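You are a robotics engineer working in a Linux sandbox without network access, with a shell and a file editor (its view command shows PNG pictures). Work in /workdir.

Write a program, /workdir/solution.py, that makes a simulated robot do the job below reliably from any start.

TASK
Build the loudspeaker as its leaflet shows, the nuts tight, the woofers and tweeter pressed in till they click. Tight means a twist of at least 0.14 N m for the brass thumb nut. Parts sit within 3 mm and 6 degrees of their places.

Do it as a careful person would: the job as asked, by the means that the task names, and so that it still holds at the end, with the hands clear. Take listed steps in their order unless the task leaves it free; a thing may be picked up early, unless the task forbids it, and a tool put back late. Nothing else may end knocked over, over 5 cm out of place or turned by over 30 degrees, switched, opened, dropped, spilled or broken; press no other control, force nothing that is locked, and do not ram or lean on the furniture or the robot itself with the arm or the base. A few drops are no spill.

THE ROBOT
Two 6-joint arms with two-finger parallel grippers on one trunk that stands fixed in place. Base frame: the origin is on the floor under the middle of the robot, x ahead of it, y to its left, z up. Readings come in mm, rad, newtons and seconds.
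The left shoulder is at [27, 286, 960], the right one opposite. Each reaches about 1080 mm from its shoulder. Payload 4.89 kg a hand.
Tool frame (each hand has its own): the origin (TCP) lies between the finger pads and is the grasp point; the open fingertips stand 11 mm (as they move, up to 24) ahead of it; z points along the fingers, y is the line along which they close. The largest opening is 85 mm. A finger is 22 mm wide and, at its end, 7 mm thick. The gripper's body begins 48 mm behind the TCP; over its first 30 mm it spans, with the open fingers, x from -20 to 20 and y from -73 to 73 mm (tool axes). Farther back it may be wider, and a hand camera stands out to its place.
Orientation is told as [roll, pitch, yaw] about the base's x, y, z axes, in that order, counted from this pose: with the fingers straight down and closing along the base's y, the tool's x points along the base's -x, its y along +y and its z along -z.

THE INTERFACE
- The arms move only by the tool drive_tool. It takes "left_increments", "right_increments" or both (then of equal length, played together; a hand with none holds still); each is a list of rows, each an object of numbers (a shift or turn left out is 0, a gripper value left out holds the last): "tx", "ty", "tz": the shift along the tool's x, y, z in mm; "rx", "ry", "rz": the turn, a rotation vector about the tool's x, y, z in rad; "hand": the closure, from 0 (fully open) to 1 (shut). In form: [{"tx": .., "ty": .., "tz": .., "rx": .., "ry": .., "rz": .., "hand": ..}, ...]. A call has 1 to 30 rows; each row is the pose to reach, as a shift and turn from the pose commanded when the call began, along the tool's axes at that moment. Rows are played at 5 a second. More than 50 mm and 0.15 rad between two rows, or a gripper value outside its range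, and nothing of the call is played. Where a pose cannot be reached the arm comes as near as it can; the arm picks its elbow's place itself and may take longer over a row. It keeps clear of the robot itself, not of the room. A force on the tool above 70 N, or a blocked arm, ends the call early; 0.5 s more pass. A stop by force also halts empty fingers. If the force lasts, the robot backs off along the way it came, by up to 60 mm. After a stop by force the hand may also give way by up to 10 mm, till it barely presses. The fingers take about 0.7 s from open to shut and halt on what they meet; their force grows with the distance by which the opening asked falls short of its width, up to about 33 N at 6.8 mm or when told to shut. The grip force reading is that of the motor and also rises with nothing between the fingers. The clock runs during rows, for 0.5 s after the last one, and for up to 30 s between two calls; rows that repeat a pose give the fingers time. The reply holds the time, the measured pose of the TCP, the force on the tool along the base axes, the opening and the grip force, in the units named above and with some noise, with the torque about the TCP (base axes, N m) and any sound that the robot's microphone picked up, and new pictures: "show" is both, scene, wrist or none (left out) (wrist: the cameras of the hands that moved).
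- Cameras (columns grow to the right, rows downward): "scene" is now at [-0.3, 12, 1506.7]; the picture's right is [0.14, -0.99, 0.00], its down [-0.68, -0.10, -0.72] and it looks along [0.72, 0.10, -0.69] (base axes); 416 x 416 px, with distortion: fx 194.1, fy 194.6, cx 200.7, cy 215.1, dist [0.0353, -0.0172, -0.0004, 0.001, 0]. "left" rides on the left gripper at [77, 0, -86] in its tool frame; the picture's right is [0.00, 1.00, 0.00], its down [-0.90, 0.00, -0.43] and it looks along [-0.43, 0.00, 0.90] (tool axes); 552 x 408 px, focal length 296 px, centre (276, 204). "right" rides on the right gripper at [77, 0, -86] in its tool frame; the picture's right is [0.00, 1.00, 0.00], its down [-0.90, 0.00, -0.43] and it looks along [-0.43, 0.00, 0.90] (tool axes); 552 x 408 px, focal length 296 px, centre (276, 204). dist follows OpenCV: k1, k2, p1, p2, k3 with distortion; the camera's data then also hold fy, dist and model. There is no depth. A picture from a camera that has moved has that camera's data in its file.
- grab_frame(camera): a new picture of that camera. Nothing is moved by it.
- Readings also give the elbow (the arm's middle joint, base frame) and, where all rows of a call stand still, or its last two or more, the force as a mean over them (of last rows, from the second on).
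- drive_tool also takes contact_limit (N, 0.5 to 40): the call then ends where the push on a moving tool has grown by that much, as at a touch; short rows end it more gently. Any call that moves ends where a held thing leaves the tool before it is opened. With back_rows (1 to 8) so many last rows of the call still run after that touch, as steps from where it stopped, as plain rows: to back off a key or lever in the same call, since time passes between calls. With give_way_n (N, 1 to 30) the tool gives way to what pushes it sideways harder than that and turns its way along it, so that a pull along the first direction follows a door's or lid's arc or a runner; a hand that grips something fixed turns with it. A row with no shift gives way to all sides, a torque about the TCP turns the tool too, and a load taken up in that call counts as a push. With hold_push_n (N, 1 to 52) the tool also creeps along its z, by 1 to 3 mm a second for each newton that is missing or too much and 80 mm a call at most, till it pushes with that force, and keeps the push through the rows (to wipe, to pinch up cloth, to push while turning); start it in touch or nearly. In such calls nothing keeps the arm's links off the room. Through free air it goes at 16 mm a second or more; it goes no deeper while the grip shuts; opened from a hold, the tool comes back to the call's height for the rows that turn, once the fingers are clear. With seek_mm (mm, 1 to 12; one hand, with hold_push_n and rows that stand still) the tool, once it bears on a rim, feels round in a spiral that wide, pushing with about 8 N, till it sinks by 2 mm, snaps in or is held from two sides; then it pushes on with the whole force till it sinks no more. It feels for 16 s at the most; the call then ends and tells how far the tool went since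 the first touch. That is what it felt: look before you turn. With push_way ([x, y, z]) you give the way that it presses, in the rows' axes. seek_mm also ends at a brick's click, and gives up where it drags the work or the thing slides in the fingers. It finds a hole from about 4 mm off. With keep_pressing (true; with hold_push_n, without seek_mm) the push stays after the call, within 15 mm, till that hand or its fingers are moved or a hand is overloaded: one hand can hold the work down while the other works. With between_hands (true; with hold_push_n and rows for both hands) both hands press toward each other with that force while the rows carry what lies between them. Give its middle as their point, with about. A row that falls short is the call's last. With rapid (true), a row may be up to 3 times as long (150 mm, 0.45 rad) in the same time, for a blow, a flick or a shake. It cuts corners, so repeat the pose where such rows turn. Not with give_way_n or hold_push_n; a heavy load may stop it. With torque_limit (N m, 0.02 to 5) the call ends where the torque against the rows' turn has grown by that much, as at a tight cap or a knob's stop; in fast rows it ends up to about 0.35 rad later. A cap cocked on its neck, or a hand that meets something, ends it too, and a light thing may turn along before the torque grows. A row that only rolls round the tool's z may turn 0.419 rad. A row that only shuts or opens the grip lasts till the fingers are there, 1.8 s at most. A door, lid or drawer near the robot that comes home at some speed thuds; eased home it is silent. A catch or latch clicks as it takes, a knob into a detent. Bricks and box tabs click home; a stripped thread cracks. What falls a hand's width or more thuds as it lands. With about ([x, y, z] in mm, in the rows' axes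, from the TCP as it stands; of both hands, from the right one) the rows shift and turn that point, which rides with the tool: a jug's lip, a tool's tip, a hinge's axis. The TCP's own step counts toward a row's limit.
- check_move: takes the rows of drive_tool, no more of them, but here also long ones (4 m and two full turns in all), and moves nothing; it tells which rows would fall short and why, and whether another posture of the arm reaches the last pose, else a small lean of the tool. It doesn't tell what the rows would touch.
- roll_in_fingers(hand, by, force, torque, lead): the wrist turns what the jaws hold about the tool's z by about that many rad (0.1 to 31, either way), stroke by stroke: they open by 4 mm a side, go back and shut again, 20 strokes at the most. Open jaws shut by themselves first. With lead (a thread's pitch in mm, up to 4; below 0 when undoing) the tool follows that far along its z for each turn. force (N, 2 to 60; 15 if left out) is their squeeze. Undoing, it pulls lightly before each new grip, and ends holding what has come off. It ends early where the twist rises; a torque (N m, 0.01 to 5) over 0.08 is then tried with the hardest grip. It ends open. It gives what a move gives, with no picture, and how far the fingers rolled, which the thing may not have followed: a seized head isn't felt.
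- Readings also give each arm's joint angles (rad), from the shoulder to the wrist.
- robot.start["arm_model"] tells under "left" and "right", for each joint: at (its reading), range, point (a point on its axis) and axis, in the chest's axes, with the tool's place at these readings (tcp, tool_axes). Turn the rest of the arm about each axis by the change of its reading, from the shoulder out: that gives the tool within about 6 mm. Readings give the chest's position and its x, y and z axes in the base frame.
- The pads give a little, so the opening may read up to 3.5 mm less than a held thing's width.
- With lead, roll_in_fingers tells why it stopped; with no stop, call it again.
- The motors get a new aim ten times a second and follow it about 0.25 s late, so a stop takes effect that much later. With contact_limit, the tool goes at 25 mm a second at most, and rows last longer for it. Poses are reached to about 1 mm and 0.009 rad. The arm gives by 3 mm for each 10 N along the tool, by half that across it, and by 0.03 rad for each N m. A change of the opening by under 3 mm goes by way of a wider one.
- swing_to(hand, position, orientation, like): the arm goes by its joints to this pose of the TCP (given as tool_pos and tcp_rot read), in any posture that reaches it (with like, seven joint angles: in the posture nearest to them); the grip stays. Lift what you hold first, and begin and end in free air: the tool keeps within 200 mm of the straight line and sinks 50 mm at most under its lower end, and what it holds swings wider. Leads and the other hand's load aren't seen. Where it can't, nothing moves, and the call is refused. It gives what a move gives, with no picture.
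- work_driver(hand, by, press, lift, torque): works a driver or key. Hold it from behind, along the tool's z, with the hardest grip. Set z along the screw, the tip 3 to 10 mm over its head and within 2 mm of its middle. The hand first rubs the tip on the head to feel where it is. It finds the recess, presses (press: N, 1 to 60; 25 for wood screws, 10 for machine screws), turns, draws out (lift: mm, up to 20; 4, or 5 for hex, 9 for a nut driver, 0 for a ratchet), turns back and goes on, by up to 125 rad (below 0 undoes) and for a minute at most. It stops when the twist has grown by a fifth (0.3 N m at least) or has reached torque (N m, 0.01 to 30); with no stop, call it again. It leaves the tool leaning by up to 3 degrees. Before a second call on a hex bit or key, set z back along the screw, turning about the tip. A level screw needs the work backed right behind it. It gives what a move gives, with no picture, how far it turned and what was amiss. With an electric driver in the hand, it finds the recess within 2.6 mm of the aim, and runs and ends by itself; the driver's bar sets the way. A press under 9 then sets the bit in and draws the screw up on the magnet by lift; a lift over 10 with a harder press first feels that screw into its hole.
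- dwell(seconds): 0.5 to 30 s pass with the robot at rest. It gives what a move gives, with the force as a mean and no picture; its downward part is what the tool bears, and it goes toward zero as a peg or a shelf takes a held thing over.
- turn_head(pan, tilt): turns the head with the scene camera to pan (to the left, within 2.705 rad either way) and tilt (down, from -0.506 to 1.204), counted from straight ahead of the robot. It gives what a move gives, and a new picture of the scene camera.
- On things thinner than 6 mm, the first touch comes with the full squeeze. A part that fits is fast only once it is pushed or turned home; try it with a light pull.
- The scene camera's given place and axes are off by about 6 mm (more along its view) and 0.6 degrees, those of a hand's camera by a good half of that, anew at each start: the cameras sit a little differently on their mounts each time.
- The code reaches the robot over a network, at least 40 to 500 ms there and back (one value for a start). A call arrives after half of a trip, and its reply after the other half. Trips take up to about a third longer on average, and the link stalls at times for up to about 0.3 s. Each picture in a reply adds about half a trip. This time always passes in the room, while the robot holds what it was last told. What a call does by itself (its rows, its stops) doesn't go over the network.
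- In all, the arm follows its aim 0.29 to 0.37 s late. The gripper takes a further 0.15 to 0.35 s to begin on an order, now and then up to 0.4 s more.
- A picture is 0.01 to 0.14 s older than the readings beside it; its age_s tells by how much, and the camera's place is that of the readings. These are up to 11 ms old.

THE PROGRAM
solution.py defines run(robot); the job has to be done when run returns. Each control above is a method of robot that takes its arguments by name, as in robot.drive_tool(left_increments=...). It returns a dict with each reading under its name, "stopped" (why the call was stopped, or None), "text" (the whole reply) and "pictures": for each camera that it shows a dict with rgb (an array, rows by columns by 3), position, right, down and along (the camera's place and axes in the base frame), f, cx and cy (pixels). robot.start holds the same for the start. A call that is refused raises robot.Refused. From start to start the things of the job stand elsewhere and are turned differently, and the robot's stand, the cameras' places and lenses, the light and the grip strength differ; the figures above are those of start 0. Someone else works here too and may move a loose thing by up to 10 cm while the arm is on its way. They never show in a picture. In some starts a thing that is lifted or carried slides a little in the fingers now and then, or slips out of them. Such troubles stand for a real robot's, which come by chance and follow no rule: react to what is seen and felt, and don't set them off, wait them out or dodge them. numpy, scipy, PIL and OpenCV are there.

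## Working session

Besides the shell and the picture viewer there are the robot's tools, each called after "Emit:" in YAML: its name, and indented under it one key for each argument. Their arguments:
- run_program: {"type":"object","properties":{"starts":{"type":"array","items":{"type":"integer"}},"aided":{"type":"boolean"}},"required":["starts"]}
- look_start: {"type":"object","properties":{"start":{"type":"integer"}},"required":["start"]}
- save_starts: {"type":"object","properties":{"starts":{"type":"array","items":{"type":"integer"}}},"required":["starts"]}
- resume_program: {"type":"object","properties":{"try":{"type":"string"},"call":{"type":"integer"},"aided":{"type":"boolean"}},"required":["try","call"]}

Start 0 reads:
t: 0.0
left_tool_pos: [536.3, 163.4, 1102.2]
left_tcp_rot: [0.0, 0.0, 0.0]
left_force: [0.2, -0.1, 0.5]
left_ft_torque: [0.01, -0.02, -0.01]
left_grip_width: 85.2
left_grasp_force: 0.0
left_joint angles: [0.244, 0.08, 0.0, 1.592, 1.672, 1.571, 0.244]
left_elbow: [92.6, 406.4, 1382.7]
right_tool_pos: [518.3, -304.6, 1055.1]
right_tcp_rot: [0.0, 0.0, 0.0]
right_force: [0.0, -0.1, 0.3]
right_ft_torque: [0.0, -0.01, 0.02]
right_grip_width: 85.0
right_grasp_force: 0.0
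right_joint angles: [-0.042, -0.068, 0.0, 1.862, 1.794, 1.571, -0.042]
right_elbow: [32.7, -411.1, 1384.0]
chest position: [0.2, 0.0, 959.9]
chest axes: [[1.0, 0.0, 0.0], [0.0, 1.0, 0.0], [0.0, 0.0, 1.0]]
head pan, tilt: [0.138, 0.763]
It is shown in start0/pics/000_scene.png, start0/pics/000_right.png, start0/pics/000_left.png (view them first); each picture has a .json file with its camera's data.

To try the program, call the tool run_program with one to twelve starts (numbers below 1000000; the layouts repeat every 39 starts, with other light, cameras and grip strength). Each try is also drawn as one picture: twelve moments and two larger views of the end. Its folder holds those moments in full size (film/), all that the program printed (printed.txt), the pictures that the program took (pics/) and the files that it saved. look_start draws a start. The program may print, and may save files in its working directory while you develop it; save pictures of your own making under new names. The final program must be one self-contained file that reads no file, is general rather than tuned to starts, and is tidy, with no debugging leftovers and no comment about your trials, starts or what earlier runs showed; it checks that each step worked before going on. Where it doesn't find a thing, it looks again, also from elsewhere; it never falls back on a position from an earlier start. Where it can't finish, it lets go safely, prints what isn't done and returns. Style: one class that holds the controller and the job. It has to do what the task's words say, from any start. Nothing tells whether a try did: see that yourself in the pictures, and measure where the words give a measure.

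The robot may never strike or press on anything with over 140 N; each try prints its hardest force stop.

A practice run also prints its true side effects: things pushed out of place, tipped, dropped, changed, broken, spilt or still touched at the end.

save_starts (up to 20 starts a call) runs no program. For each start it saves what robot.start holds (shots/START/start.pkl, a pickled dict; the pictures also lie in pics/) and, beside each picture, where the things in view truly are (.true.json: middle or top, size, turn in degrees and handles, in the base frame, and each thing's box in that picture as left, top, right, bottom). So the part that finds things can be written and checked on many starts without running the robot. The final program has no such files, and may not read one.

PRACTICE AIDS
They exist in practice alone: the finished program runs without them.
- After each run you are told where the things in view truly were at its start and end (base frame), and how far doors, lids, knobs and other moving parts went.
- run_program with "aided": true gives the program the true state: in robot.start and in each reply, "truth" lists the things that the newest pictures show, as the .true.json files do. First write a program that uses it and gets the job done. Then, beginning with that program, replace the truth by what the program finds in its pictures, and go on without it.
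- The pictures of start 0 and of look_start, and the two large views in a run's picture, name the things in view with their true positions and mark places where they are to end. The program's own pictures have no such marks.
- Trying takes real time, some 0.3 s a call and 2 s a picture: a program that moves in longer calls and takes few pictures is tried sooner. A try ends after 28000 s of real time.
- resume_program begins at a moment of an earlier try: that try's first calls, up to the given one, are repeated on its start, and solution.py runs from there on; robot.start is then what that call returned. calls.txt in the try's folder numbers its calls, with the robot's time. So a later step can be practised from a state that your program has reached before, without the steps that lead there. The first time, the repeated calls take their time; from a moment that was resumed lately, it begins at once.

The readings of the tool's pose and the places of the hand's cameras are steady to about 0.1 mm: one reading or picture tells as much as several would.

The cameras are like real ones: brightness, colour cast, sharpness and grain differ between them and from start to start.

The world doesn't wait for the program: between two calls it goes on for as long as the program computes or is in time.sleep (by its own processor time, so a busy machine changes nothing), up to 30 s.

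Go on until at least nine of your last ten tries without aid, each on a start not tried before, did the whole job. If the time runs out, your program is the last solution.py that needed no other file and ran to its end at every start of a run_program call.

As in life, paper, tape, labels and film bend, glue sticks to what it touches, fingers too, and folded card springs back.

```bash
cd /workdir; ls -laR . | head -50; cat start0/pics/*.json; nproc; free -g; python3 --version
```

```text
.:
total 16
drwxr-xr-x  4 agent agent 4096 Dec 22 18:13 .
drwxr-xr-x 22 root  root  4096 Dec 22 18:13 ..
drwxr-xr-x  2 agent agent 4096 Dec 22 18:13 pics
drwxr-xr-x  3 agent agent 4096 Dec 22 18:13 start0

./pics:
total 8
drwxr-xr-x 2 agent agent 4096 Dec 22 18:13 .
drwxr-xr-x 4 agent agent 4096 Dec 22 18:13 ..

./start0:
total 12
drwxr-xr-x 3 agent agent 4096 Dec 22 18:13 .
drwxr-xr-x 4 agent agent 4096 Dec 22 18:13 ..
drwxr-xr-x 2 agent agent 4096 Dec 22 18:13 pics

./start0/pics:
total 812
drwxr-xr-x 2 agent agent   4096 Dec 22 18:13 .
drwxr-xr-x 3 agent agent   4096 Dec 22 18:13 ..
-rw-r--r-- 1 agent agent    195 Jan  1  1970 000_left.json
-rw-r--r-- 1 agent agent 293400 Jan  1  1970 000_left.png
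-rw-r--r-- 1 agent agent    196 Jan  1  1970 000_right.json
-rw-r--r-- 1 agent agent 261818 Jan  1  1970 000_right.png
-rw-r--r-- 1 agent agent    271 Jan  1  1970 000_scene.json
-rw-r--r-- 1 agent agent 249899 Jan  1  1970 000_scene.png
{"position": [458.5, 163.7, 1187.6], "right": [-0.0004, 1.0, -0.0006], "down": [0.9026, 0.0006, 0.4306], "along": [0.4306, -0.0003, -0.9026], "f": 296.4, "cx": 276.0, "cy": 204.0, "age_s": 0.017}{"position": [440.8, -304.9, 1141.5], "right": [-0.0001, 1.0, -0.0002], "down": [0.9028, 0.0002, 0.4301], "along": [0.4301, -0.0001, -0.9028], "f": 296.4, "cx": 276.0, "cy": 204.0, "age_s": 0.025}{"position": [-0.3, 12.0, 1506.7], "right": [0.138, -0.9904, 0.0], "down": [-0.6848, -0.0954, -0.7225], "along": [0.7156, 0.0997, -0.6914], "f": 194.1, "cx": 200.7, "cy": 215.1, "fy": 194.6, "dist": [0.0353, -0.0172, -0.0004, 0.001, 0], "model": "radial", "age_s": 0.038}2
               total        used        free      shared  buff/cache   available
Mem:               3           0           3           0           0           3
Swap:              0           0           0
Python 3.13.15
```

View /workdir/start0/pics/000_scene.png

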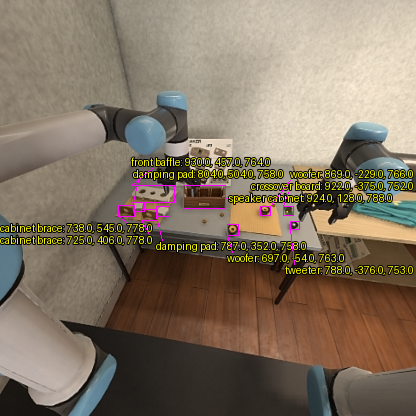

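View /workdir/start0/pics/000_right.png

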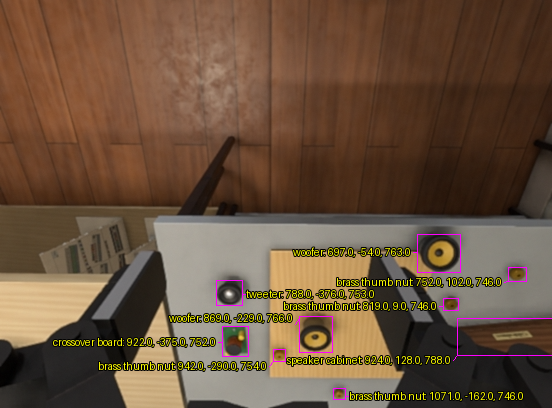

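View /workdir/start0/pics/000_left.png

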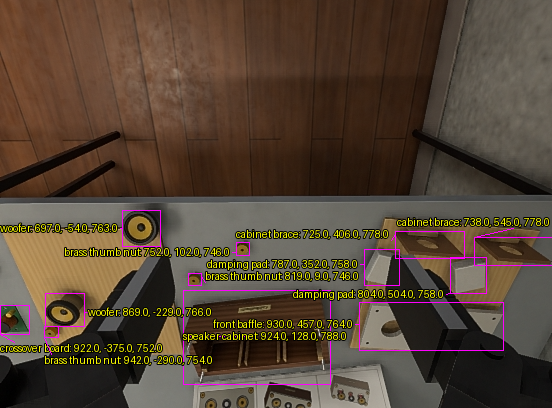

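Emit:
save_starts:
  starts: [0,1,2,3,4,5,6,7,8,9,10,11,12,13,14,15,16,17,18,19]

```text
shots/0: start.pkl, pics/000_scene.true.json, pics/000_right.true.json, pics/000_left.true.json
shots/1: start.pkl, pics/000_scene.true.json, pics/000_right.true.json, pics/000_left.true.json
shots/2: start.pkl, pics/000_scene.true.json, pics/000_right.true.json, pics/000_left.true.json
shots/3: start.pkl, pics/000_scene.true.json, pics/000_right.true.json, pics/000_left.true.json
shots/4: start.pkl, pics/000_scene.true.json, pics/000_right.true.json, pics/000_left.true.json
shots/5: start.pkl, pics/000_scene.true.json, pics/000_right.true.json, pics/000_left.true.json
shots/6: start.pkl, pics/000_scene.true.json, pics/000_right.true.json, pics/000_left.true.json
shots/7: start.pkl, pics/000_scene.true.json, pics/000_right.true.json, pics/000_left.true.json
shots/8: start.pkl, pics/000_scene.true.json, pics/000_right.true.json, pics/000_left.true.json
shots/9: start.pkl, pics/000_scene.true.json, pics/000_right.true.json, pics/000_left.true.json
shots/10: start.pkl, pics/000_scene.true.json, pics/000_right.true.json, pics/000_left.true.json
shots/11: start.pkl, pics/000_scene.true.json, pics/000_right.true.json, pics/000_left.true.json
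shots/12: start.pkl, pics/000_scene.true.json, pics/000_right.true.json, pics/000_left.true.json
shots/13: start.pkl, pics/000_scene.true.json, pics/000_right.true.json, pics/000_left.true.json
shots/14: start.pkl, pics/000_scene.true.json, pics/000_right.true.json, pics/000_left.true.json
shots/15: start.pkl, pics/000_scene.true.json, pics/000_right.true.json, pics/000_left.true.json
shots/16: start.pkl, pics/000_scene.true.json, pics/000_right.true.json, pics/000_left.true.json
shots/17: start.pkl, pics/000_scene.true.json, pics/000_right.true.json, pics/000_left.true.json
shots/18: start.pkl, pics/000_scene.true.json, pics/000_right.true.json, pics/000_left.true.json
shots/19: start.pkl, pics/000_scene.true.json, pics/000_right.true.json, pics/000_left.true.json
```

Emit:
look_start:
  start: 1

```text
t: 0.0
left_tool_pos: [510.1, 232.4, 1080.7]
left_tcp_rot: [0.0, 0.0, 0.0]
left_force: [-0.2, -0.4, 0.4]
left_ft_torque: [-0.01, -0.01, -0.04]
left_grip_width: 85.2
left_grasp_force: 0.0
left_joint angles: [0.115, -0.044, 0.0, 1.773, 1.73, 1.571, 0.115]
left_elbow: [39.0, 416.7, 1385.1]
right_tool_pos: [530.7, -180.4, 1015.2]
right_tcp_rot: [0.0, 0.0, 0.0]
right_force: [-0.1, -1.1, 0.1]
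right_ft_torque: [0.03, 0.02, 0.0]
right_grip_width: 85.3
right_grasp_force: 0.0
right_joint angles: [0.215, 0.094, 0.0, 1.805, 1.897, 1.571, 0.215]
right_elbow: [95.7, -405.8, 1383.5]
chest position: [0.0, -0.1, 960.1]
chest axes: [[1.0, -0.0004, 0.0], [0.0004, 1.0, 0.0], [0.0, 0.0, 1.0]]
head pan, tilt: [0.089, 0.869]
pictures: runs/002_start1/pics/000_scene.png, runs/002_start1/pics/000_right.png, runs/002_start1/pics/000_left.png
```

```bash
cd /workdir; ls -R shots/0 runs; for c in scene left right; do cat shots/0/pics/000_$c.true.json; echo; done; python3 -c "
import pickle
d=pickle.load(open('shots/0/start.pkl','rb'))
for k,v in d.items():
    if k=='pictures':
        for c,p in v.items(): print(c,{a:(b if a!='rgb' else b.shape) for a,b in p.items()})
    else: print(k,repr(v))
"; pip list 2>/dev/null
```

```text
runs:
002_start1

runs/002_start1:
pics

runs/002_start1/pics:
000_left.json
000_left.png
000_right.json
000_right.png
000_scene.json
000_scene.png

shots/0:
pics
start.pkl

shots/0/pics:
000_left.json
000_left.png
000_left.true.json
000_right.json
000_right.png
000_right.true.json
000_scene.json
000_scene.png
000_scene.true.json
{"time_s": 0.0, "things": [{"name": "speaker cabinet", "centre": [924.0, 128.0, 788.0], "size": [250.0, 110.0, 96.0], "yaw": -82.0, "tilt": 0, "foot_top_z": [740.0, 836.0], "box": [183, 185, 225, 208]}, {"name": "cabinet brace", "centre": [738.0, 545.0, 778.0], "size": [6.0, 85.0, 60.0], "yaw": -5.0, "tilt": 0, "foot_top_z": [748.0, 808.0], "box": [118, 205, 134, 216]}, {"name": "cabinet brace", "centre": [725.0, 406.0, 778.0], "size": [6.0, 85.0, 60.0], "yaw": -5.0, "tilt": 0, "foot_top_z": [748.0, 808.0], "box": [141, 209, 157, 220]}, {"name": "crossover board", "centre": [922.0, -375.0, 752.0], "size": [44.0, 72.0, 24.0], "yaw":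 92.0, "tilt": 0, "foot_top_z": [740.0, 764.0], "box": [283, 206, 293, 215]}, {"name": "damping pad", "centre": [804.0, 504.0, 758.0], "size": [52.0, 58.0, 20.0], "yaw": 106.0, "tilt": 0, "foot_top_z": [748.0, 768.0], "box": [133, 202, 144, 211]}, {"name": "damping pad", "centre": [787.0, 352.0, 758.0], "size": [52.0, 58.0, 20.0], "yaw": -106.0, "tilt": 0, "foot_top_z": [748.0, 768.0], "box": [156, 206, 169, 216]}, {"name": "front baffle", "centre": [930.0, 457.0, 764.0], "size": [250.0, 110.0, 9.0], "yaw": -95.0, "tilt": 0, "foot_top_z": [760.0, 769.0], "box": [131, 185, 174, 202]}, {"name": "woofer", "centre": [869.0, -229.0, 766.0], "size": [56.0, 56.0, 37.0], "yaw": 84.0, "tilt": 0, "foot_top_z": [748.0, 785.0], "box": [260, 206, 270, 215]}, {"name": "woofer", "centre": [697.0, -54.0, 763.0], "size": [56.0, 56.0, 37.0], "yaw": -97.0, "tilt": 18, "foot_top_z": [736.0, 790.0], "box": [227, 224, 238, 235]}, {"name": "tweeter", "centre": [788.0, -376.0, 753.0], "size": [42.0, 42.0, 27.0], "yaw": -111.0, "tilt": 0, "foot_top_z": [740.0, 767.0], "box": [290, 221, 299, 229]}, {"name": "brass thumb nut", "centre": [819.0, 9.0, 746.0], "size": [22.0, 22.0, 13.0], "yaw": -73.0, "tilt": 0, "foot_top_z": [740.0, 753.0]}, {"name": "brass thumb nut", "centre": [752.0, 102.0, 746.0], "size": [22.0, 22.0, 13.0], "yaw": 170.0, "tilt": 0, "foot_top_z": [740.0, 753.0]}, {"name": "brass thumb nut", "centre": [1071.0, -162.0, 746.0], "size": [22.0, 22.0, 13.0], "yaw": 26.0, "tilt": 0, "foot_top_z": [740.0, 753.0]}, {"name": "brass thumb nut", "centre": [942.0, -290.0, 754.0], "size": [22.0, 22.0, 13.0], "yaw": 45.0, "tilt": 0, "foot_top_z": [748.0, 761.0]}]}
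{"time_s": 0.0, "things": [{"name": "speaker cabinet", "centre": [924.0, 128.0, 788.0], "size": [250.0, 110.0, 96.0], "yaw": -82.0, "tilt": 0, "foot_top_z": [740.0, 836.0], "box": [183, 290, 330, 384]}, {"name": "cabinet brace", "centre": [738.0, 545.0, 778.0], "size": [6.0, 85.0, 60.0], "yaw": -5.0, "tilt": 0, "foot_top_z": [748.0, 808.0], "box": [474, 237, 552, 265]}, {"name": "cabinet brace", "centre": [725.0, 406.0, 778.0], "size": [6.0, 85.0, 60.0], "yaw": -5.0, "tilt": 0, "foot_top_z": [748.0, 808.0], "box": [395, 231, 464, 258]}, {"name": "crossover board", "centre": [922.0, -375.0, 752.0], "size": [44.0, 72.0, 24.0], "yaw": 92.0, "tilt": 0, "foot_top_z": [740.0, 764.0], "box": [0, 305, 29, 334]}, {"name": "damping pad", "centre": [804.0, 504.0, 758.0], "size": [52.0, 58.0, 20.0], "yaw": 106.0, "tilt": 0, "foot_top_z": [748.0, 768.0], "box": [450, 257, 486, 293]}, {"name": "damping pad", "centre": [787.0, 352.0, 758.0], "size": [52.0, 58.0, 20.0], "yaw": -106.0, "tilt": 0, "foot_top_z": [748.0, 768.0], "box": [364, 249, 399, 285]}, {"name": "front baffle", "centre": [930.0, 457.0, 764.0], "size": [250.0, 110.0, 9.0], "yaw": -95.0, "tilt": 0, "foot_top_z": [760.0, 769.0], "box": [359, 302, 503, 350]}, {"name": "woofer", "centre": [869.0, -229.0, 766.0], "size": [56.0, 56.0, 37.0], "yaw": 84.0, "tilt": 0, "foot_top_z": [748.0, 785.0], "box": [45, 293, 84, 326]}, {"name": "woofer", "centre": [697.0, -54.0, 763.0], "size": [56.0, 56.0, 37.0], "yaw": -97.0, "tilt": 18, "foot_top_z": [736.0, 790.0], "box": [122, 210, 160, 246]}, {"name": "tweeter", "centre": [788.0, -376.0, 753.0], "size": [42.0, 42.0, 27.0], "yaw": -111.0, "tilt": 0, "foot_top_z": [740.0, 767.0]}, {"name": "brass thumb nut", "centre": [819.0, 9.0, 746.0], "size": [22.0, 22.0, 13.0], "yaw": -73.0, "tilt":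 0, "foot_top_z": [740.0, 753.0], "box": [188, 273, 201, 285]}, {"name": "brass thumb nut", "centre": [752.0, 102.0, 746.0], "size": [22.0, 22.0, 13.0], "yaw": 170.0, "tilt": 0, "foot_top_z": [740.0, 753.0], "box": [236, 242, 249, 255]}, {"name": "brass thumb nut", "centre": [1071.0, -162.0, 746.0], "size": [22.0, 22.0, 13.0], "yaw": 26.0, "tilt": 0, "foot_top_z": [740.0, 753.0]}, {"name": "brass thumb nut", "centre": [942.0, -290.0, 754.0], "size": [22.0, 22.0, 13.0], "yaw": 45.0, "tilt": 0, "foot_top_z": [748.0, 761.0], "box": [44, 326, 58, 337]}]}
{"time_s": 0.0, "things": [{"name": "speaker cabinet", "centre": [924.0, 128.0, 788.0], "size": [250.0, 110.0, 96.0], "yaw": -82.0, "tilt": 0, "foot_top_z": [740.0, 836.0], "box": [457, 318, 552, 355]}, {"name": "cabinet brace", "centre": [738.0, 545.0, 778.0], "size": [6.0, 85.0, 60.0], "yaw": -5.0, "tilt": 0, "foot_top_z": [748.0, 808.0]}, {"name": "cabinet brace", "centre": [725.0, 406.0, 778.0], "size": [6.0, 85.0, 60.0], "yaw": -5.0, "tilt": 0, "foot_top_z": [748.0, 808.0]}, {"name": "crossover board", "centre": [922.0, -375.0, 752.0], "size": [44.0, 72.0, 24.0], "yaw": 92.0, "tilt": 0, "foot_top_z": [740.0, 764.0], "box": [222, 326, 248, 356]}, {"name": "damping pad", "centre": [804.0, 504.0, 758.0], "size": [52.0, 58.0, 20.0], "yaw": 106.0, "tilt": 0, "foot_top_z": [748.0, 768.0]}, {"name": "damping pad", "centre": [787.0, 352.0, 758.0], "size": [52.0, 58.0, 20.0], "yaw": -106.0, "tilt": 0, "foot_top_z": [748.0, 768.0]}, {"name": "front baffle", "centre": [930.0, 457.0, 764.0], "size": [250.0, 110.0, 9.0], "yaw": -95.0, "tilt": 0, "foot_top_z": [760.0, 769.0]}, {"name": "woofer", "centre": [869.0, -229.0, 766.0], "size": [56.0, 56.0, 37.0], "yaw": 84.0, "tilt": 0, "foot_top_z": [748.0, 785.0], "box": [299, 316, 332, 352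]}, {"name": "woofer", "centre": [697.0, -54.0, 763.0], "size": [56.0, 56.0, 37.0], "yaw": -97.0, "tilt": 18, "foot_top_z": [736.0, 790.0], "box": [417, 234, 460, 272]}, {"name": "tweeter", "centre": [788.0, -376.0, 753.0], "size": [42.0, 42.0, 27.0], "yaw": -111.0, "tilt": 0, "foot_top_z": [740.0, 767.0], "box": [216, 280, 242, 305]}, {"name": "brass thumb nut", "centre": [819.0, 9.0, 746.0], "size": [22.0, 22.0, 13.0], "yaw": -73.0, "tilt": 0, "foot_top_z": [740.0, 753.0], "box": [443, 298, 458, 310]}, {"name": "brass thumb nut", "centre": [752.0, 102.0, 746.0], "size": [22.0, 22.0, 13.0], "yaw": 170.0, "tilt": 0, "foot_top_z": [740.0, 753.0], "box": [508, 267, 526, 281]}, {"name": "brass thumb nut", "centre": [1071.0, -162.0, 746.0], "size": [22.0, 22.0, 13.0], "yaw": 26.0, "tilt": 0, "foot_top_z": [740.0, 753.0], "box": [333, 388, 345, 399]}, {"name": "brass thumb nut", "centre": [942.0, -290.0, 754.0], "size": [22.0, 22.0, 13.0], "yaw": 45.0, "tilt": 0, "foot_top_z": [748.0, 761.0], "box": [273, 349, 285, 361]}]}
stopped None
text 't: 0.0\nleft_tool_pos: [536.3, 163.4, 1102.2]\nleft_tcp_rot: [0.0, 0.0, 0.0]\nleft_force: [0.2, -0.1, 0.5]\nleft_ft_torque: [0.01, -0.02, -0.01]\nleft_grip_width: 85.2\nleft_grasp_force: 0.0\nleft_joint angles: [0.244, 0.08, 0.0, 1.592, 1.672, 1.571, 0.244]\nleft_elbow: [92.6, 406.4, 1382.7]\nright_tool_pos: [518.3, -304.6, 1055.1]\nright_tcp_rot: [0.0, 0.0, 0.0]\nright_force: [0.0, -0.1, 0.3]\nright_ft_torque: [0.0, -0.01, 0.02]\nright_grip_width: 85.0\nright_grasp_force: 0.0\nright_joint angles: [-0.042, -0.068, 0.0, 1.862, 1.794, 1.571, -0.042]\nright_elbow: [32.7, -411.1, 1384.0]\nchest position: [0.2, 0.0, 959.9]\nchest axes: [[1.0, 0.0, 0.0], [0.0, 1.0, 0.0], [0.0, 0.0, 1.0]]\nhead pan, tilt: [0.138, 0.763]'
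t 0.0
left_tool_pos [536.3, 163.4, 1102.2]
left_tcp_rot [0.0, 0.0, 0.0]
left_force [0.2, -0.1, 0.5]
left_ft_torque [0.01, -0.02, -0.01]
left_grip_width 85.2
left_grasp_force 0.0
left_joint angles [0.244, 0.08, 0.0, 1.592, 1.672, 1.571, 0.244]
left_elbow [92.6, 406.4, 1382.7]
right_tool_pos [518.3, -304.6, 1055.1]
right_tcp_rot [0.0, 0.0, 0.0]
right_force [0.0, -0.1, 0.3]
right_ft_torque [0.0, -0.01, 0.02]
right_grip_width 85.0
right_grasp_force 0.0
right_joint angles [-0.042, -0.068, 0.0, 1.862, 1.794, 1.571, -0.042]
right_elbow [32.7, -411.1, 1384.0]
chest position [0.2, 0.0, 959.9]
chest axes [[1.0, 0.0, 0.0], [0.0, 1.0, 0.0], [0.0, 0.0, 1.0]]
head pan, tilt [0.138, 0.763]
scene {'position': array([-3.0000e-01,  1.2000e+01,  1.5067e+03]), 'right': array([ 0.138 , -0.9904,  0.    ]), 'down': array([-0.6848, -0.0954, -0.7225]), 'along': array([ 0.7156,  0.0997, -0.6914]), 'f': 194.1, 'cx': 200.7, 'cy': 215.1, 'fy': 194.6, 'dist': array([ 0.0353, -0.0172, -0.0004,  0.001 ,  0.    ]), 'model': 'radial', 'age_s': 0.038, 'rgb': (416, 416, 3)}
right {'position': array([ 440.8, -304.9, 1141.5]), 'right': array([-1.e-04,  1.e+00, -2.e-04]), 'down': array([9.028e-01, 2.000e-04, 4.301e-01]), 'along': array([ 4.301e-01, -1.000e-04, -9.028e-01]), 'f': 296.4, 'cx': 276.0, 'cy': 204.0, 'age_s': 0.025, 'rgb': (408, 552, 3)}
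left {'position': array([ 458.5,  163.7, 1187.6]), 'right': array([-4.e-04,  1.e+00, -6.e-04]), 'down': array([9.026e-01, 6.000e-04, 4.306e-01]), 'along': array([ 4.306e-01, -3.000e-04, -9.026e-01]), 'f': 296.4, 'cx': 276.0, 'cy': 204.0, 'age_s': 0.017, 'rgb': (408, 552, 3)}
arm_model {'left': {'at': [0.24382, 0.08011, 0.0, 1.59122, 1.67168, 1.57062, 0.244], 'range': [[-2.96706, 2.96706], [-1.65806, 1.95477], [0.0, 0.0], [0.03491, 2.86234], [-1.15192, 4.76475], [-2.96706, 2.96706], [-3.05433, 3.05433]], 'point': [[60.0, 420.0, 0.0], [26.7, 286.1, 0.0], [26.7, 286.1, 0.0], [91.3, 405.0, 423.6], [469.8, 310.8, 384.2], [439.1, 187.6, 384.2], [536.2, 163.4, 284.3]], 'axis': [[0.0, 0.0, -1.0], [0.2415, 0.9704, 0.0], [0.0, 0.0, 0.0], [0.2415, 0.9704, 0.0], [-0.2415, -0.9704, 0.0], [0.9704, -0.2415, 0.0003], [-0.0002, 0.0003, 1.0]], 'slides': [False, False, False, False, False, False, False], 'tcp': [536.2, 163.3, 142.2], 'tool_axes': [[-1.0, -0.0002, -0.0002], [-0.0002, 1.0, -0.0003], [0.0002, -0.0003, -1.0]]}, 'right': {'at': [-0.04102, -0.06859, 0.0, 1.86244, 1.79385, 1.5708, -0.04102], 'range': [[-2.96706, 2.96706], [-1.65806, 1.95477], [0.0, 0.0], [0.03491, 2.86234], [-1.15192, 4.76475], [-2.96706, 2.96706], [-3.05433, 3.05433]], 'point': [[60.0, -420.0, 0.0], [65.7, -282.1, 0.0], [65.7, -282.1, 0.0], [31.2, -411.8, 424.0], [413.2, -427.5, 337.3], [418.4, -300.6, 337.3], [518.3, -304.7, 237.3]], 'axis': [[0.0, 0.0, 1.0], [0.041, 0.9992, 0.0], [0.0, 0.0, 0.0], [0.041, 0.9992, 0.0], [-0.041, -0.9992, 0.0], [-0.9992, 0.041, 0.0], [0.0, 0.0001, -1.0]], 'slides': [False, False, False, False, False, False, False], 'tcp': [518.3, -304.7, 95.2], 'tool_axes': [[-1.0, 0.0, 0.0], [0.0, 1.0, 0.0001], [0.0, 0.0001, -1.0]]}}
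```

View /workdir/runs/002_start1/pics/000_scene.png

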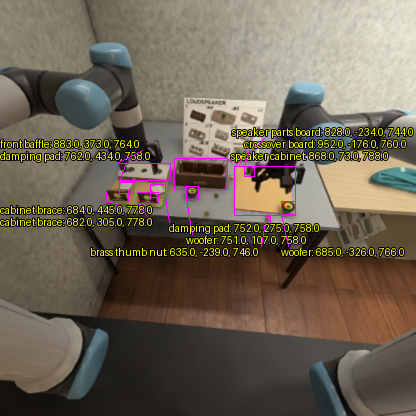

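Emit:
save_starts:
  starts: [20,21,22,23,24,25,26,27,28,29,30,31,32,33,34,35,36,37,38]

```text
shots/20: start.pkl, pics/000_scene.true.json, pics/000_right.true.json, pics/000_left.true.json
shots/21: start.pkl, pics/000_scene.true.json, pics/000_right.true.json, pics/000_left.true.json
shots/22: start.pkl, pics/000_scene.true.json, pics/000_right.true.json, pics/000_left.true.json
shots/23: start.pkl, pics/000_scene.true.json, pics/000_right.true.json, pics/000_left.true.json
shots/24: start.pkl, pics/000_scene.true.json, pics/000_right.true.json, pics/000_left.true.json
shots/25: start.pkl, pics/000_scene.true.json, pics/000_right.true.json, pics/000_left.true.json
shots/26: start.pkl, pics/000_scene.true.json, pics/000_right.true.json, pics/000_left.true.json
shots/27: start.pkl, pics/000_scene.true.json, pics/000_right.true.json, pics/000_left.true.json
shots/28: start.pkl, pics/000_scene.true.json, pics/000_right.true.json, pics/000_left.true.json
shots/29: start.pkl, pics/000_scene.true.json, pics/000_right.true.json, pics/000_left.true.json
shots/30: start.pkl, pics/000_scene.true.json, pics/000_right.true.json, pics/000_left.true.json
shots/31: start.pkl, pics/000_scene.true.json, pics/000_right.true.json, pics/000_left.true.json
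shots/32: start.pkl, pics/000_scene.true.json, pics/000_right.true.json, pics/000_left.true.json
shots/33: start.pkl, pics/000_scene.true.json, pics/000_right.true.json, pics/000_left.true.json
shots/34: start.pkl, pics/000_scene.true.json, pics/000_right.true.json, pics/000_left.true.json
shots/35: start.pkl, pics/000_scene.true.json, pics/000_right.true.json, pics/000_left.true.json
shots/36: start.pkl, pics/000_scene.true.json, pics/000_right.true.json, pics/000_left.true.json
shots/37: start.pkl, pics/000_scene.true.json, pics/000_right.true.json, pics/000_left.true.json
shots/38: start.pkl, pics/000_scene.true.json, pics/000_right.true.json, pics/000_left.true.json
```

```bash
cd /workdir; mkdir -p dev; cat > dev/tab.py <<'E'
import json,sys,glob
for s in range(39):
    T={}
    for c in ['scene','left','right']:
        try: d=json.load(open(f'shots/{s}/pics/000_{c}.true.json'))
        except: continue
        for t in d['things']:
            T[(t['name'],tuple(t['centre']))]=t
    print('==',s, end=' ')
    for k in sorted(T):
        t=T[k]
        n=''.join(w[:3] for w in t['name'].split())
        print(f"{n}({t['centre'][0]:.0f},{t['centre'][1]:.0f},{t['centre'][2]:.0f} y{t['yaw']:.0f}"+(f" T{t['tilt']}" if t['tilt'] else '')+")",end=' ')
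    print()
E
python3 dev/tab.py | head -20
```

```text
== 0 brathunut(752,102,746 y170) brathunut(819,9,746 y-73) brathunut(942,-290,754 y45) brathunut(1071,-162,746 y26) cabbra(725,406,778 y-5) cabbra(738,545,778 y-5) croboa(922,-375,752 y92) dampad(787,352,758 y-106) dampad(804,504,758 y106) frobaf(930,457,764 y-95) specab(924,128,788 y-82) twe(788,-376,753 y-111) woo(697,-54,763 y-97 T18) woo(869,-229,766 y84) 
== 1 brathunut(635,-239,746 y-138) brathunut(641,30,746 y63) brathunut(755,-8,746 y63) brathunut(890,-84,751 y170 T90) cabbra(682,305,778 y-1) cabbra(684,445,778 y-1) croboa(952,-176,760 y74) dampad(752,275,758 y127) dampad(762,434,758 y-91) frobaf(883,373,764 y-91) specab(868,73,788 y-91) speparboa(828,-234,744 y-93) twe(862,-367,761 y54) woo(685,-326,766 y98) woo(751,107,758 y-69) 
== 2 brathunut(817,-239,754 y-78) brathunut(863,-207,754 y-25) brathunut(869,-100,754 y88) brathunut(914,-261,754 y92) cabbra(631,472,778 y1) cabbra(633,332,778 y1) croboa(698,81,752 y-159) dampad(654,177,750 y15) dampad(692,493,758 y-48) frobaf(832,406,764 y-89) specab(864,70,788 y95) spepanboa(762,404,750 y-89) speparboa(776,-236,744 y-88) twe(655,-356,761 y137) woo(625,-93,763 y-92 T17) woo(793,-166,766 y118) 
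== 3 brathunut(559,318,746 y-173) brathunut(721,295,754 y75) brathunut(779,159,754 y70) brathunut(951,504,746 y-169) cabbra(262,718,778 y40) cabbra(352,611,778 y40) croboa(795,387,760 y-54) dampad(234,811,754 y-49 T9) dampad(443,643,758 y-18) frobaf(461,792,764 y-50) specab(654,544,788 y-88) spepanboa(407,748,750 y-50) twe(893,73,753 y146) woo(855,482,766 y1) woo(938,241,766 y169) 
== 4 brathunut(653,-205,749 y-103 T44) brathunut(847,-130,754 y-58) brathunut(925,-399,746 y-88) cabbra(689,458,778 y6) cabbra(703,318,778 y6) croboa(939,-165,760 y-54) dampad(744,462,758 y-78) dampad(992,432,755 y-2 T11) frobaf(895,408,764 y-84) specab(866,67,788 y-88) spepanboa(826,401,750 y-84) speparboa(816,-222,744 y-88) twe(713,-409,753 y-108) woo(680,-92,766 y132) woo(693,155,758 y-99) 
== 5 brathunut(660,-231,754 y31) brathunut(855,-323,754 y14) cabbra(690,421,778 y5) cabbra(703,282,778 y5) croboa(737,-501,752 y95) dampad(711,37,750 y61) dampad(750,377,758 y56) frobaf(895,370,764 y-85) specab(874,27,788 y-99) speparboa(806,-286,744 y-89) twe(823,-414,761 y-69) woo(691,-76,758 y22) woo(778,-286,766 y-163) 
== 6 brathunut(712,-213,754 y-68) brathunut(737,-123,746 y113) brathunut(869,-287,754 y-133) brathunut(965,-373,754 y-48) cabbra(692,220,778 y-2) cabbra(695,360,778 y-2) croboa(966,47,752 y-165) dampad(687,125,754 y26 T7) dampad(763,293,758 y-153) frobaf(893,285,764 y-92) specab(786,-10,788 y-172) spepanboa(823,287,750 y-92) twe(878,-411,761 y-73) woo(786,-259,766 y-111) woo(919,-197,766 y94) 
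== 7 brathunut(656,-294,754 y-148) brathunut(660,51,746 y111) brathunut(716,-174,754 y-111) brathunut(717,-49,750 y172 T50) cabbra(626,507,778 y2) cabbra(632,367,778 y2) croboa(681,-357,756 y-101 T11) dampad(659,150,750 y-125) dampad(669,606,754 y-11 T8) frobaf(829,445,764 y-88) specab(780,126,788 y-94) speparboa(783,-189,744 y-88) twe(894,-254,761 y180) woo(801,-237,766 y161) woo(905,-151,766 y-164) 
== 8 brathunut(675,-181,754 y-145) brathunut(736,-158,754 y13) brathunut(803,-307,754 y25) brathunut(818,-76,751 y-3 T90) cabbra(647,325,778 y0) cabbra(647,465,778 y0) croboa(803,-174,760 y69) dampad(703,261,758 y97) dampad(705,475,758 y77) frobaf(847,395,764 y-90) specab(808,86,788 y-91) spepanboa(777,395,750 y-90) speparboa(766,-223,744 y-90) twe(707,-268,761 y-64) woo(591,-327,762 y-177 T14) woo(675,44,758 y146) 
== 9 brathunut(596,-346,746 y-166) brathunut(676,-130,750 y93 T45) brathunut(728,20,746 y-113) brathunut(733,-29,746 y-32) cabbra(647,419,778 y2) cabbra(650,279,778 y2) croboa(837,-349,760 y-83) dampad(662,-25,750 y-26) dampad(709,337,758 y-176) frobaf(848,354,764 y-88) specab(846,24,788 y82) speparboa(766,-273,744 y-90) twe(674,-394,761 y68) woo(706,89,758 y140) woo(768,-171,766 y31) 
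== 10 brathunut(709,-69,746 y-137) brathunut(722,60,746 y-85) brathunut(746,-133,746 y122) brathunut(799,-395,754 y31) cabbra(751,243,778 y-1) cabbra(754,383,778 y-1) croboa(894,-333,760 y-116) dampad(820,271,758 y-109) dampad(833,456,756 y-47 T10) frobaf(953,309,764 y-91) specab(898,11,788 y30) spepanboa(883,311,750 y-91) speparboa(868,-305,744 y-88) twe(922,-459,753 y-143) woo(744,-319,766 y126) woo(917,-189,766 y41) 
== 11 brathunut(697,-449,746 y72) brathunut(763,-165,754 y-180) brathunut(872,-303,754 y-130) brathunut(1024,-75,746 y102) cabbra(745,388,778 y3) cabbra(752,248,778 y3) croboa(988,-230,760 y76) dampad(802,332,758 y-171) dampad(803,453,758 y-131) frobaf(949,329,764 y-87) specab(904,93,788 y-173) spepanboa(879,325,750 y-87) twe(930,-364,761 y-102) woo(725,-44,758 y-19) woo(767,-442,758 y159) 
== 12 brathunut(670,-269,754 y-48) brathunut(701,-181,750 y-147 T50) brathunut(833,-350,754 y-82) brathunut(841,-533,746 y17) cabbra(693,230,778 y-3) cabbra(700,370,778 y-3) croboa(691,-47,752 y124) dampad(771,213,758 y-115) dampad(788,388,758 y57) frobaf(896,291,764 y-93) specab(898,-26,788 y102) speparboa(816,-323,744 y-90) twe(691,-422,761 y142) woo(724,65,758 y123) woo(885,-262,766 y115) 
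== 13 brathunut(658,-213,754 y-152) brathunut(684,-305,754 y122) brathunut(865,-276,754 y-48) cabbra(632,295,778 y0) cabbra(633,435,778 y0) croboa(652,46,752 y126) dampad(685,218,756 y-176 T11) dampad(708,525,755 y151 T7) frobaf(833,364,764 y-90) specab(807,78,788 y81) spepanboa(763,365,750 y-90) speparboa(766,-223,744 y-90) twe(766,-411,753 y-80) woo(636,-417,758 y139) woo(766,-309,766 y-51) 
== 14 brathunut(655,-275,754 y142) brathunut(701,-320,754 y85) brathunut(783,-227,754 y-94) brathunut(921,-416,754 y52) cabbra(695,221,778 y-2) cabbra(701,361,778 y-2) croboa(866,-241,760 y-48) dampad(706,32,750 y-43) dampad(757,279,758 y78) frobaf(898,283,764 y-92) specab(828,-36,788 y-87) spepanboa(828,286,750 y-92) speparboa(811,-332,744 y-86) twe(948,-102,753 y9) woo(636,-345,762 y174 T14) woo(733,-468,766 y117) 
== 15 brathunut(799,-323,754 y174) brathunut(829,-151,754 y116) brathunut(878,-265,754 y168) brathunut(958,-109,754 y166) cabbra(673,420,778 y0) cabbra(674,280,778 y0) croboa(943,-190,760 y7) dampad(690,148,750 y-79) dampad(764,497,756 y134 T9) frobaf(873,351,764 y-90) specab(834,12,788 y-11) spepanboa(803,351,750 y-90) speparboa(828,-226,744 y-91) twe(834,-447,753 y-56) woo(712,-198,766 y86) woo(813,-247,766 y-168) 
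== 16 brathunut(619,-313,754 y-24) brathunut(703,-134,746 y-131) brathunut(706,66,746 y-81) brathunut(809,-360,754 y24) cabbra(649,218,778 y-3) cabbra(656,358,778 y-3) dampad(672,-27,750 y98) dampad(704,330,758 y-169) frobaf(852,278,764 y-93) specab(801,-27,788 y-91) spepanboa(782,281,750 y-93) speparboa(766,-323,744 y-90) twe(653,-488,757 y114 T66) woo(714,-216,766 y73) woo(907,-342,766 y-164) 
== 17 brathunut(651,-169,754 y-46) brathunut(667,164,746 y24) brathunut(677,-223,754 y41) brathunut(832,-307,754 y97) cabbra(658,500,778 y1) cabbra(661,360,778 y1) croboa(928,-203,760 y-113) dampad(717,366,758 y15) dampad(750,557,758 y-28) frobaf(860,434,764 y-89) specab(827,122,788 y-82) spepanboa(790,432,750 y-89) speparboa(791,-186,744 y-89) twe(948,22,753 y13) woo(770,-337,763 y100 T16) woo(807,-156,766 y46) 
== 18 brathunut(692,-371,751 y179 T90) brathunut(729,-271,754 y-9) brathunut(843,-257,754 y43) brathunut(918,-407,746 y-31) cabbra(680,471,778 y3) cabbra(686,331,778 y3) croboa(934,-207,760 y-24) dampad(721,111,750 y-143) dampad(763,436,758 y125) frobaf(882,410,764 y-87) specab(879,69,788 y-96) spepanboa(813,407,750 y-87) speparboa(816,-223,744 y-90) twe(750,-55,753 y7) woo(680,-13,758 y174) woo(853,-121,766 y80) 
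== 19 brathunut(664,25,746 y-59) brathunut(729,-227,754 y134) brathunut(855,-124,754 y159) brathunut(867,-181,754 y112) cabbra(660,465,778 y2) cabbra(666,325,778 y2) croboa(901,-314,760 y-142) dampad(699,168,750 y-149) dampad(762,382,758 y20) frobaf(863,404,764 y-88) specab(838,83,788 y-92) spepanboa(793,401,750 y-88) speparboa(816,-223,744 y-90) twe(722,-35,753 y147) woo(871,-418,758 y167) woo(965,-183,766 y-8) 
```

```bash
cd /workdir; python3 dev/tab.py | tail -19; cat > dev/mont.py <<'E'
import sys,cv2,numpy as np
def mont(files,cols,out,scale=1.0,crop=None,labels=None):
    ims=[]
    for i,f in enumerate(files):
        im=cv2.imread(f) if isinstance(f,str) else f
        if crop: im=im[crop[1]:crop[3],crop[0]:crop[2]]
        im=cv2.resize(im,None,fx=scale,fy=scale,interpolation=cv2.INTER_CUBIC)
        if labels: cv2.putText(im,str(labels[i]),(3,14),0,0.5,(0,255,255),1)
        ims.append(im)
    h=max(i.shape[0] for i in ims); w=max(i.shape[1] for i in ims)
    rows=(len(ims)+cols-1)//cols
    M=np.zeros((rows*h,cols*w,3),np.uint8)
    for k,i in enumerate(ims):
        M[(k//cols)*h:(k//cols)*h+i.shape[0],(k%cols)*w:(k%cols)*w+i.shape[1]]=i
    cv2.imwrite(out,M)
E
mkdir -p v; python3 -c "
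import sys; sys.path.insert(0,'dev')
from mont import *
mont([f'shots/{s}/pics/000_scene.png' for s in range(12)],3,'v/m.png',2,(70,80,350,280),list(range(12)))
"
```

```text
== 20 brathunut(611,13,746 y55) brathunut(663,-269,754 y-70) brathunut(816,-416,750 y120 T52) cabbra(632,394,778 y2) cabbra(636,254,778 y2) croboa(679,-46,752 y-15) dampad(626,107,750 y174) dampad(711,354,758 y-112) frobaf(834,330,764 y-88) specab(843,18,788 y70) spepanboa(764,328,750 y-88) speparboa(766,-273,744 y-90) twe(838,-348,761 y-13) woo(737,-247,766 y1) woo(819,-175,766 y-162) 
== 21 brathunut(679,-507,746 y99) brathunut(745,-213,754 y-104) brathunut(793,-191,754 y-163) brathunut(908,-222,754 y141) cabbra(620,410,778 y2) cabbra(626,271,778 y2) croboa(816,-290,760 y46) dampad(644,505,754 y-179 T8) dampad(680,283,758 y116) frobaf(822,349,764 y-88) specab(723,41,788 y-41) spepanboa(753,346,750 y-88) speparboa(758,-273,744 y-91) twe(630,-188,761 y95) woo(692,-347,766 y-51) woo(889,-481,758 y-38) 
== 22 brathunut(895,-330,754 y-21) brathunut(960,-293,754 y48) brathunut(1029,-215,750 y57 T46) cabbra(753,403,778 y1) cabbra(757,263,778 y1) croboa(902,-204,760 y101) dampad(819,449,758 y-34) dampad(835,275,758 y-89) frobaf(955,338,764 y-89) specab(847,29,788 y-107) speparboa(866,-273,744 y-90) twe(758,-270,761 y130) woo(784,-351,766 y90) woo(861,-475,758 y-127) 
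== 23 brathunut(688,0,746 y-12) brathunut(711,-204,754 y171) brathunut(752,-18,746 y20) brathunut(758,-276,754 y-58) cabbra(625,245,778 y-6) cabbra(640,384,778 y-6) croboa(830,-389,760 y23) dampad(658,71,750 y-136) dampad(673,267,758 y-2) frobaf(832,294,764 y-96) specab(847,-26,788 y89) spepanboa(762,301,750 y-96) speparboa(766,-323,744 y-90) twe(669,-401,761 y47) woo(660,-64,758 y97) woo(863,-235,766 y13) 
== 24 brathunut(754,121,746 y-10) brathunut(883,-218,754 y-50) brathunut(914,-157,754 y-51) brathunut(1031,-5,746 y-107) cabbra(741,371,778 y-2) cabbra(746,511,778 y-2) croboa(775,21,752 y-4) dampad(737,235,750 y-31) dampad(807,415,758 y-80) frobaf(943,433,764 y-92) specab(936,126,788 y-85) spepanboa(873,436,750 y-92) twe(714,-143,761 y163) woo(819,-310,766 y-14) woo(956,-231,766 y20) 
== 25 brathunut(661,-245,754 y-75) brathunut(712,-212,754 y-169) brathunut(812,-236,754 y44) brathunut(847,-60,746 y122) cabbra(638,329,778 y-3) cabbra(646,468,778 y-3) croboa(872,-165,760 y16) dampad(717,507,758 y144) dampad(945,347,755 y-72 T8) frobaf(842,387,764 y-93) specab(756,95,788 y40) spepanboa(772,391,750 y-93) speparboa(766,-223,744 y-90) twe(748,-357,761 y167) woo(653,-411,758 y-172) woo(818,-345,766 y9) 
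== 26 brathunut(587,-245,746 y-56) brathunut(807,-72,754 y-67) brathunut(852,-163,754 y178) brathunut(880,-244,754 y-13) cabbra(631,492,778 y2) cabbra(636,352,778 y2) croboa(926,-176,759 y-171 T16) dampad(643,126,750 y122) dampad(655,261,755 y-11 T8) frobaf(833,428,764 y-88) specab(821,119,788 y-99) spepanboa(763,426,750 y-88) speparboa(766,-173,744 y-90) twe(765,-287,761 y-123) woo(632,-158,766 y47) woo(790,-135,766 y178) 
== 27 brathunut(662,72,746 y96) brathunut(784,-449,746 y131) brathunut(853,-380,754 y12) brathunut(921,-208,754 y1) cabbra(650,279,778 y-2) cabbra(654,419,778 y-2) croboa(726,-273,760 y-176) dampad(666,-71,750 y-154) dampad(735,318,758 y-117) frobaf(852,343,764 y-92) specab(799,7,788 y-87) spepanboa(782,345,750 y-92) speparboa(766,-273,744 y-90) twe(769,-360,761 y-139) woo(637,-285,766 y132) woo(859,-315,766 y21) 
== 28 brathunut(673,-231,754 y92) brathunut(701,-48,746 y14) brathunut(950,-170,754 y78) brathunut(982,-143,754 y81) cabbra(682,408,778 y7) cabbra(701,270,778 y7) croboa(965,-9,752 y-2) dampad(765,451,758 y45) dampad(772,261,758 y40) frobaf(890,365,764 y-83) specab(792,82,788 y-5) spepanboa(820,356,750 y-83) speparboa(820,-243,744 y-96) twe(658,-395,753 y-161) woo(795,-412,758 y143) woo(816,-285,766 y-139) 
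== 29 brathunut(617,-96,746 y-120) brathunut(622,-445,754 y-161) brathunut(633,51,746 y38) brathunut(725,-335,754 y-174) cabbra(632,351,778 y4) cabbra(643,212,778 y4) croboa(819,-508,752 y-47) dampad(709,307,758 y-166) dampad(729,177,758 y54) frobaf(837,297,764 y-86) specab(802,-22,788 y-3) spepanboa(767,291,750 y-86) speparboa(762,-318,744 y-89) twe(900,-300,761 y-23) woo(739,-270,766 y-65) woo(868,-380,766 y-121) 
== 30 brathunut(626,-317,751 y-174 T90) brathunut(634,29,746 y82) brathunut(689,-224,754 y116) brathunut(777,-149,754 y-53) cabbra(636,347,778 y0) cabbra(636,487,778 y0) croboa(606,-133,758 y176 T15) dampad(694,608,750 y-92) dampad(895,227,750 y117) frobaf(836,417,764 y-90) specab(712,149,788 y175) spepanboa(766,417,750 y-90) speparboa(770,-166,744 y-89) twe(840,-349,753 y-77) woo(845,-227,766 y-92) woo(852,-55,766 y-119) 
== 31 brathunut(610,-9,746 y-126) brathunut(637,181,746 y88) brathunut(840,-280,754 y137) brathunut(943,-171,746 y-113) cabbra(622,455,778 y1) cabbra(626,315,778 y1) croboa(667,-187,760 y-16) dampad(703,493,758 y119) dampad(722,308,758 y0) frobaf(824,391,764 y-89) specab(789,80,788 y95) spepanboa(754,389,750 y-89) speparboa(754,-231,744 y-92) twe(760,-287,761 y153) woo(631,74,758 y-16) woo(641,-310,766 y-13) 
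== 32 brathunut(587,-259,746 y-75) brathunut(686,125,746 y25) brathunut(706,-219,754 y-144) brathunut(775,-139,754 y-128) cabbra(610,247,778 y-1) cabbra(613,387,778 y-1) croboa(936,-283,758 y-111 T8) dampad(676,458,756 y-93 T14) dampad(678,304,758 y-126) frobaf(812,311,764 y-91) specab(796,22,788 y-90) spepanboa(742,313,750 y-91) speparboa(766,-273,744 y-90) twe(714,-272,761 y-84) woo(652,-67,758 y-39) woo(680,-502,758 y-85) 
== 33 brathunut(599,-310,754 y-67) brathunut(704,-300,754 y161) brathunut(767,-285,754 y4) brathunut(860,-259,754 y-145) cabbra(624,312,778 y-7) cabbra(642,451,778 y-7) croboa(661,65,752 y89) dampad(669,145,750 y147) dampad(680,533,755 y172 T9) frobaf(831,356,764 y-97) specab(789,67,788 y-88) speparboa(754,-216,744 y-91) twe(896,-86,761 y-33) woo(788,-203,766 y-110) woo(791,-386,763 y116 T72) 
== 34 brathunut(631,-18,746 y-6) brathunut(730,-443,746 y-82) brathunut(994,-158,746 y-178) cabbra(691,318,778 y-5) cabbra(704,457,778 y-5) croboa(701,-12,752 y-19) dampad(684,147,750 y-60) dampad(780,284,758 y149) frobaf(897,370,764 y-95) specab(846,72,788 y-90) speparboa(829,-226,744 y-88) twe(839,-326,761 y95) woo(637,-160,763 y-151 T72) woo(909,-202,766 y-108) 
== 35 brathunut(610,-26,746 y22) brathunut(663,-332,754 y93) brathunut(680,-206,754 y107) brathunut(698,55,746 y147) cabbra(615,248,778 y-1) cabbra(618,388,778 y-1) croboa(619,-264,760 y100) dampad(670,156,755 y-162 T8) dampad(702,402,758 y157) frobaf(816,313,764 y-91) specab(813,26,788 y-89) spepanboa(746,315,750 y-91) speparboa(766,-273,744 y-90) twe(829,-144,761 y88) woo(650,-427,762 y-115 T14) woo(833,-380,766 y-163) 
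== 36 brathunut(634,46,746 y-143) brathunut(690,-4,746 y38) brathunut(742,-330,754 y153) brathunut(798,-292,754 y153) cabbra(615,393,778 y4) cabbra(625,253,778 y4) croboa(913,9,752 y7) dampad(676,160,754 y-162 T8) dampad(686,488,755 y-39 T7) frobaf(820,338,764 y-86) specab(784,10,788 y-89) spepanboa(750,333,750 y-86) speparboa(775,-292,744 y-92) twe(909,-208,761 y-87) woo(596,-125,758 y-94) woo(879,-348,766 y-152) 
== 37 brathunut(649,-9,746 y-44) brathunut(670,-71,746 y106) brathunut(802,-411,754 y-168) brathunut(901,-6,746 y-28) cabbra(627,269,778 y-5) cabbra(641,408,778 y-5) croboa(741,-204,760 y-5) dampad(679,223,758 y98) dampad(725,339,758 y-127) frobaf(833,320,764 y-95) specab(796,22,788 y-90) spepanboa(763,326,750 y-95) speparboa(746,-321,744 y-87) twe(874,-305,761 y166) woo(656,92,758 y20) woo(743,-515,758 y-11) 
== 38 brathunut(601,-87,748 y-25 T16) brathunut(604,-163,750 y-93 T52) brathunut(741,-396,746 y91) cabbra(640,393,778 y-5) cabbra(651,533,778 y-5) croboa(822,-187,760 y-94) dampad(658,155,750 y168) dampad(714,360,758 y83) frobaf(845,446,764 y-95) specab(808,113,788 y-91) speparboa(767,-186,744 y-89) twe(799,-284,761 y86) woo(667,-234,766 y159) woo(712,-78,766 y-40) 
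```

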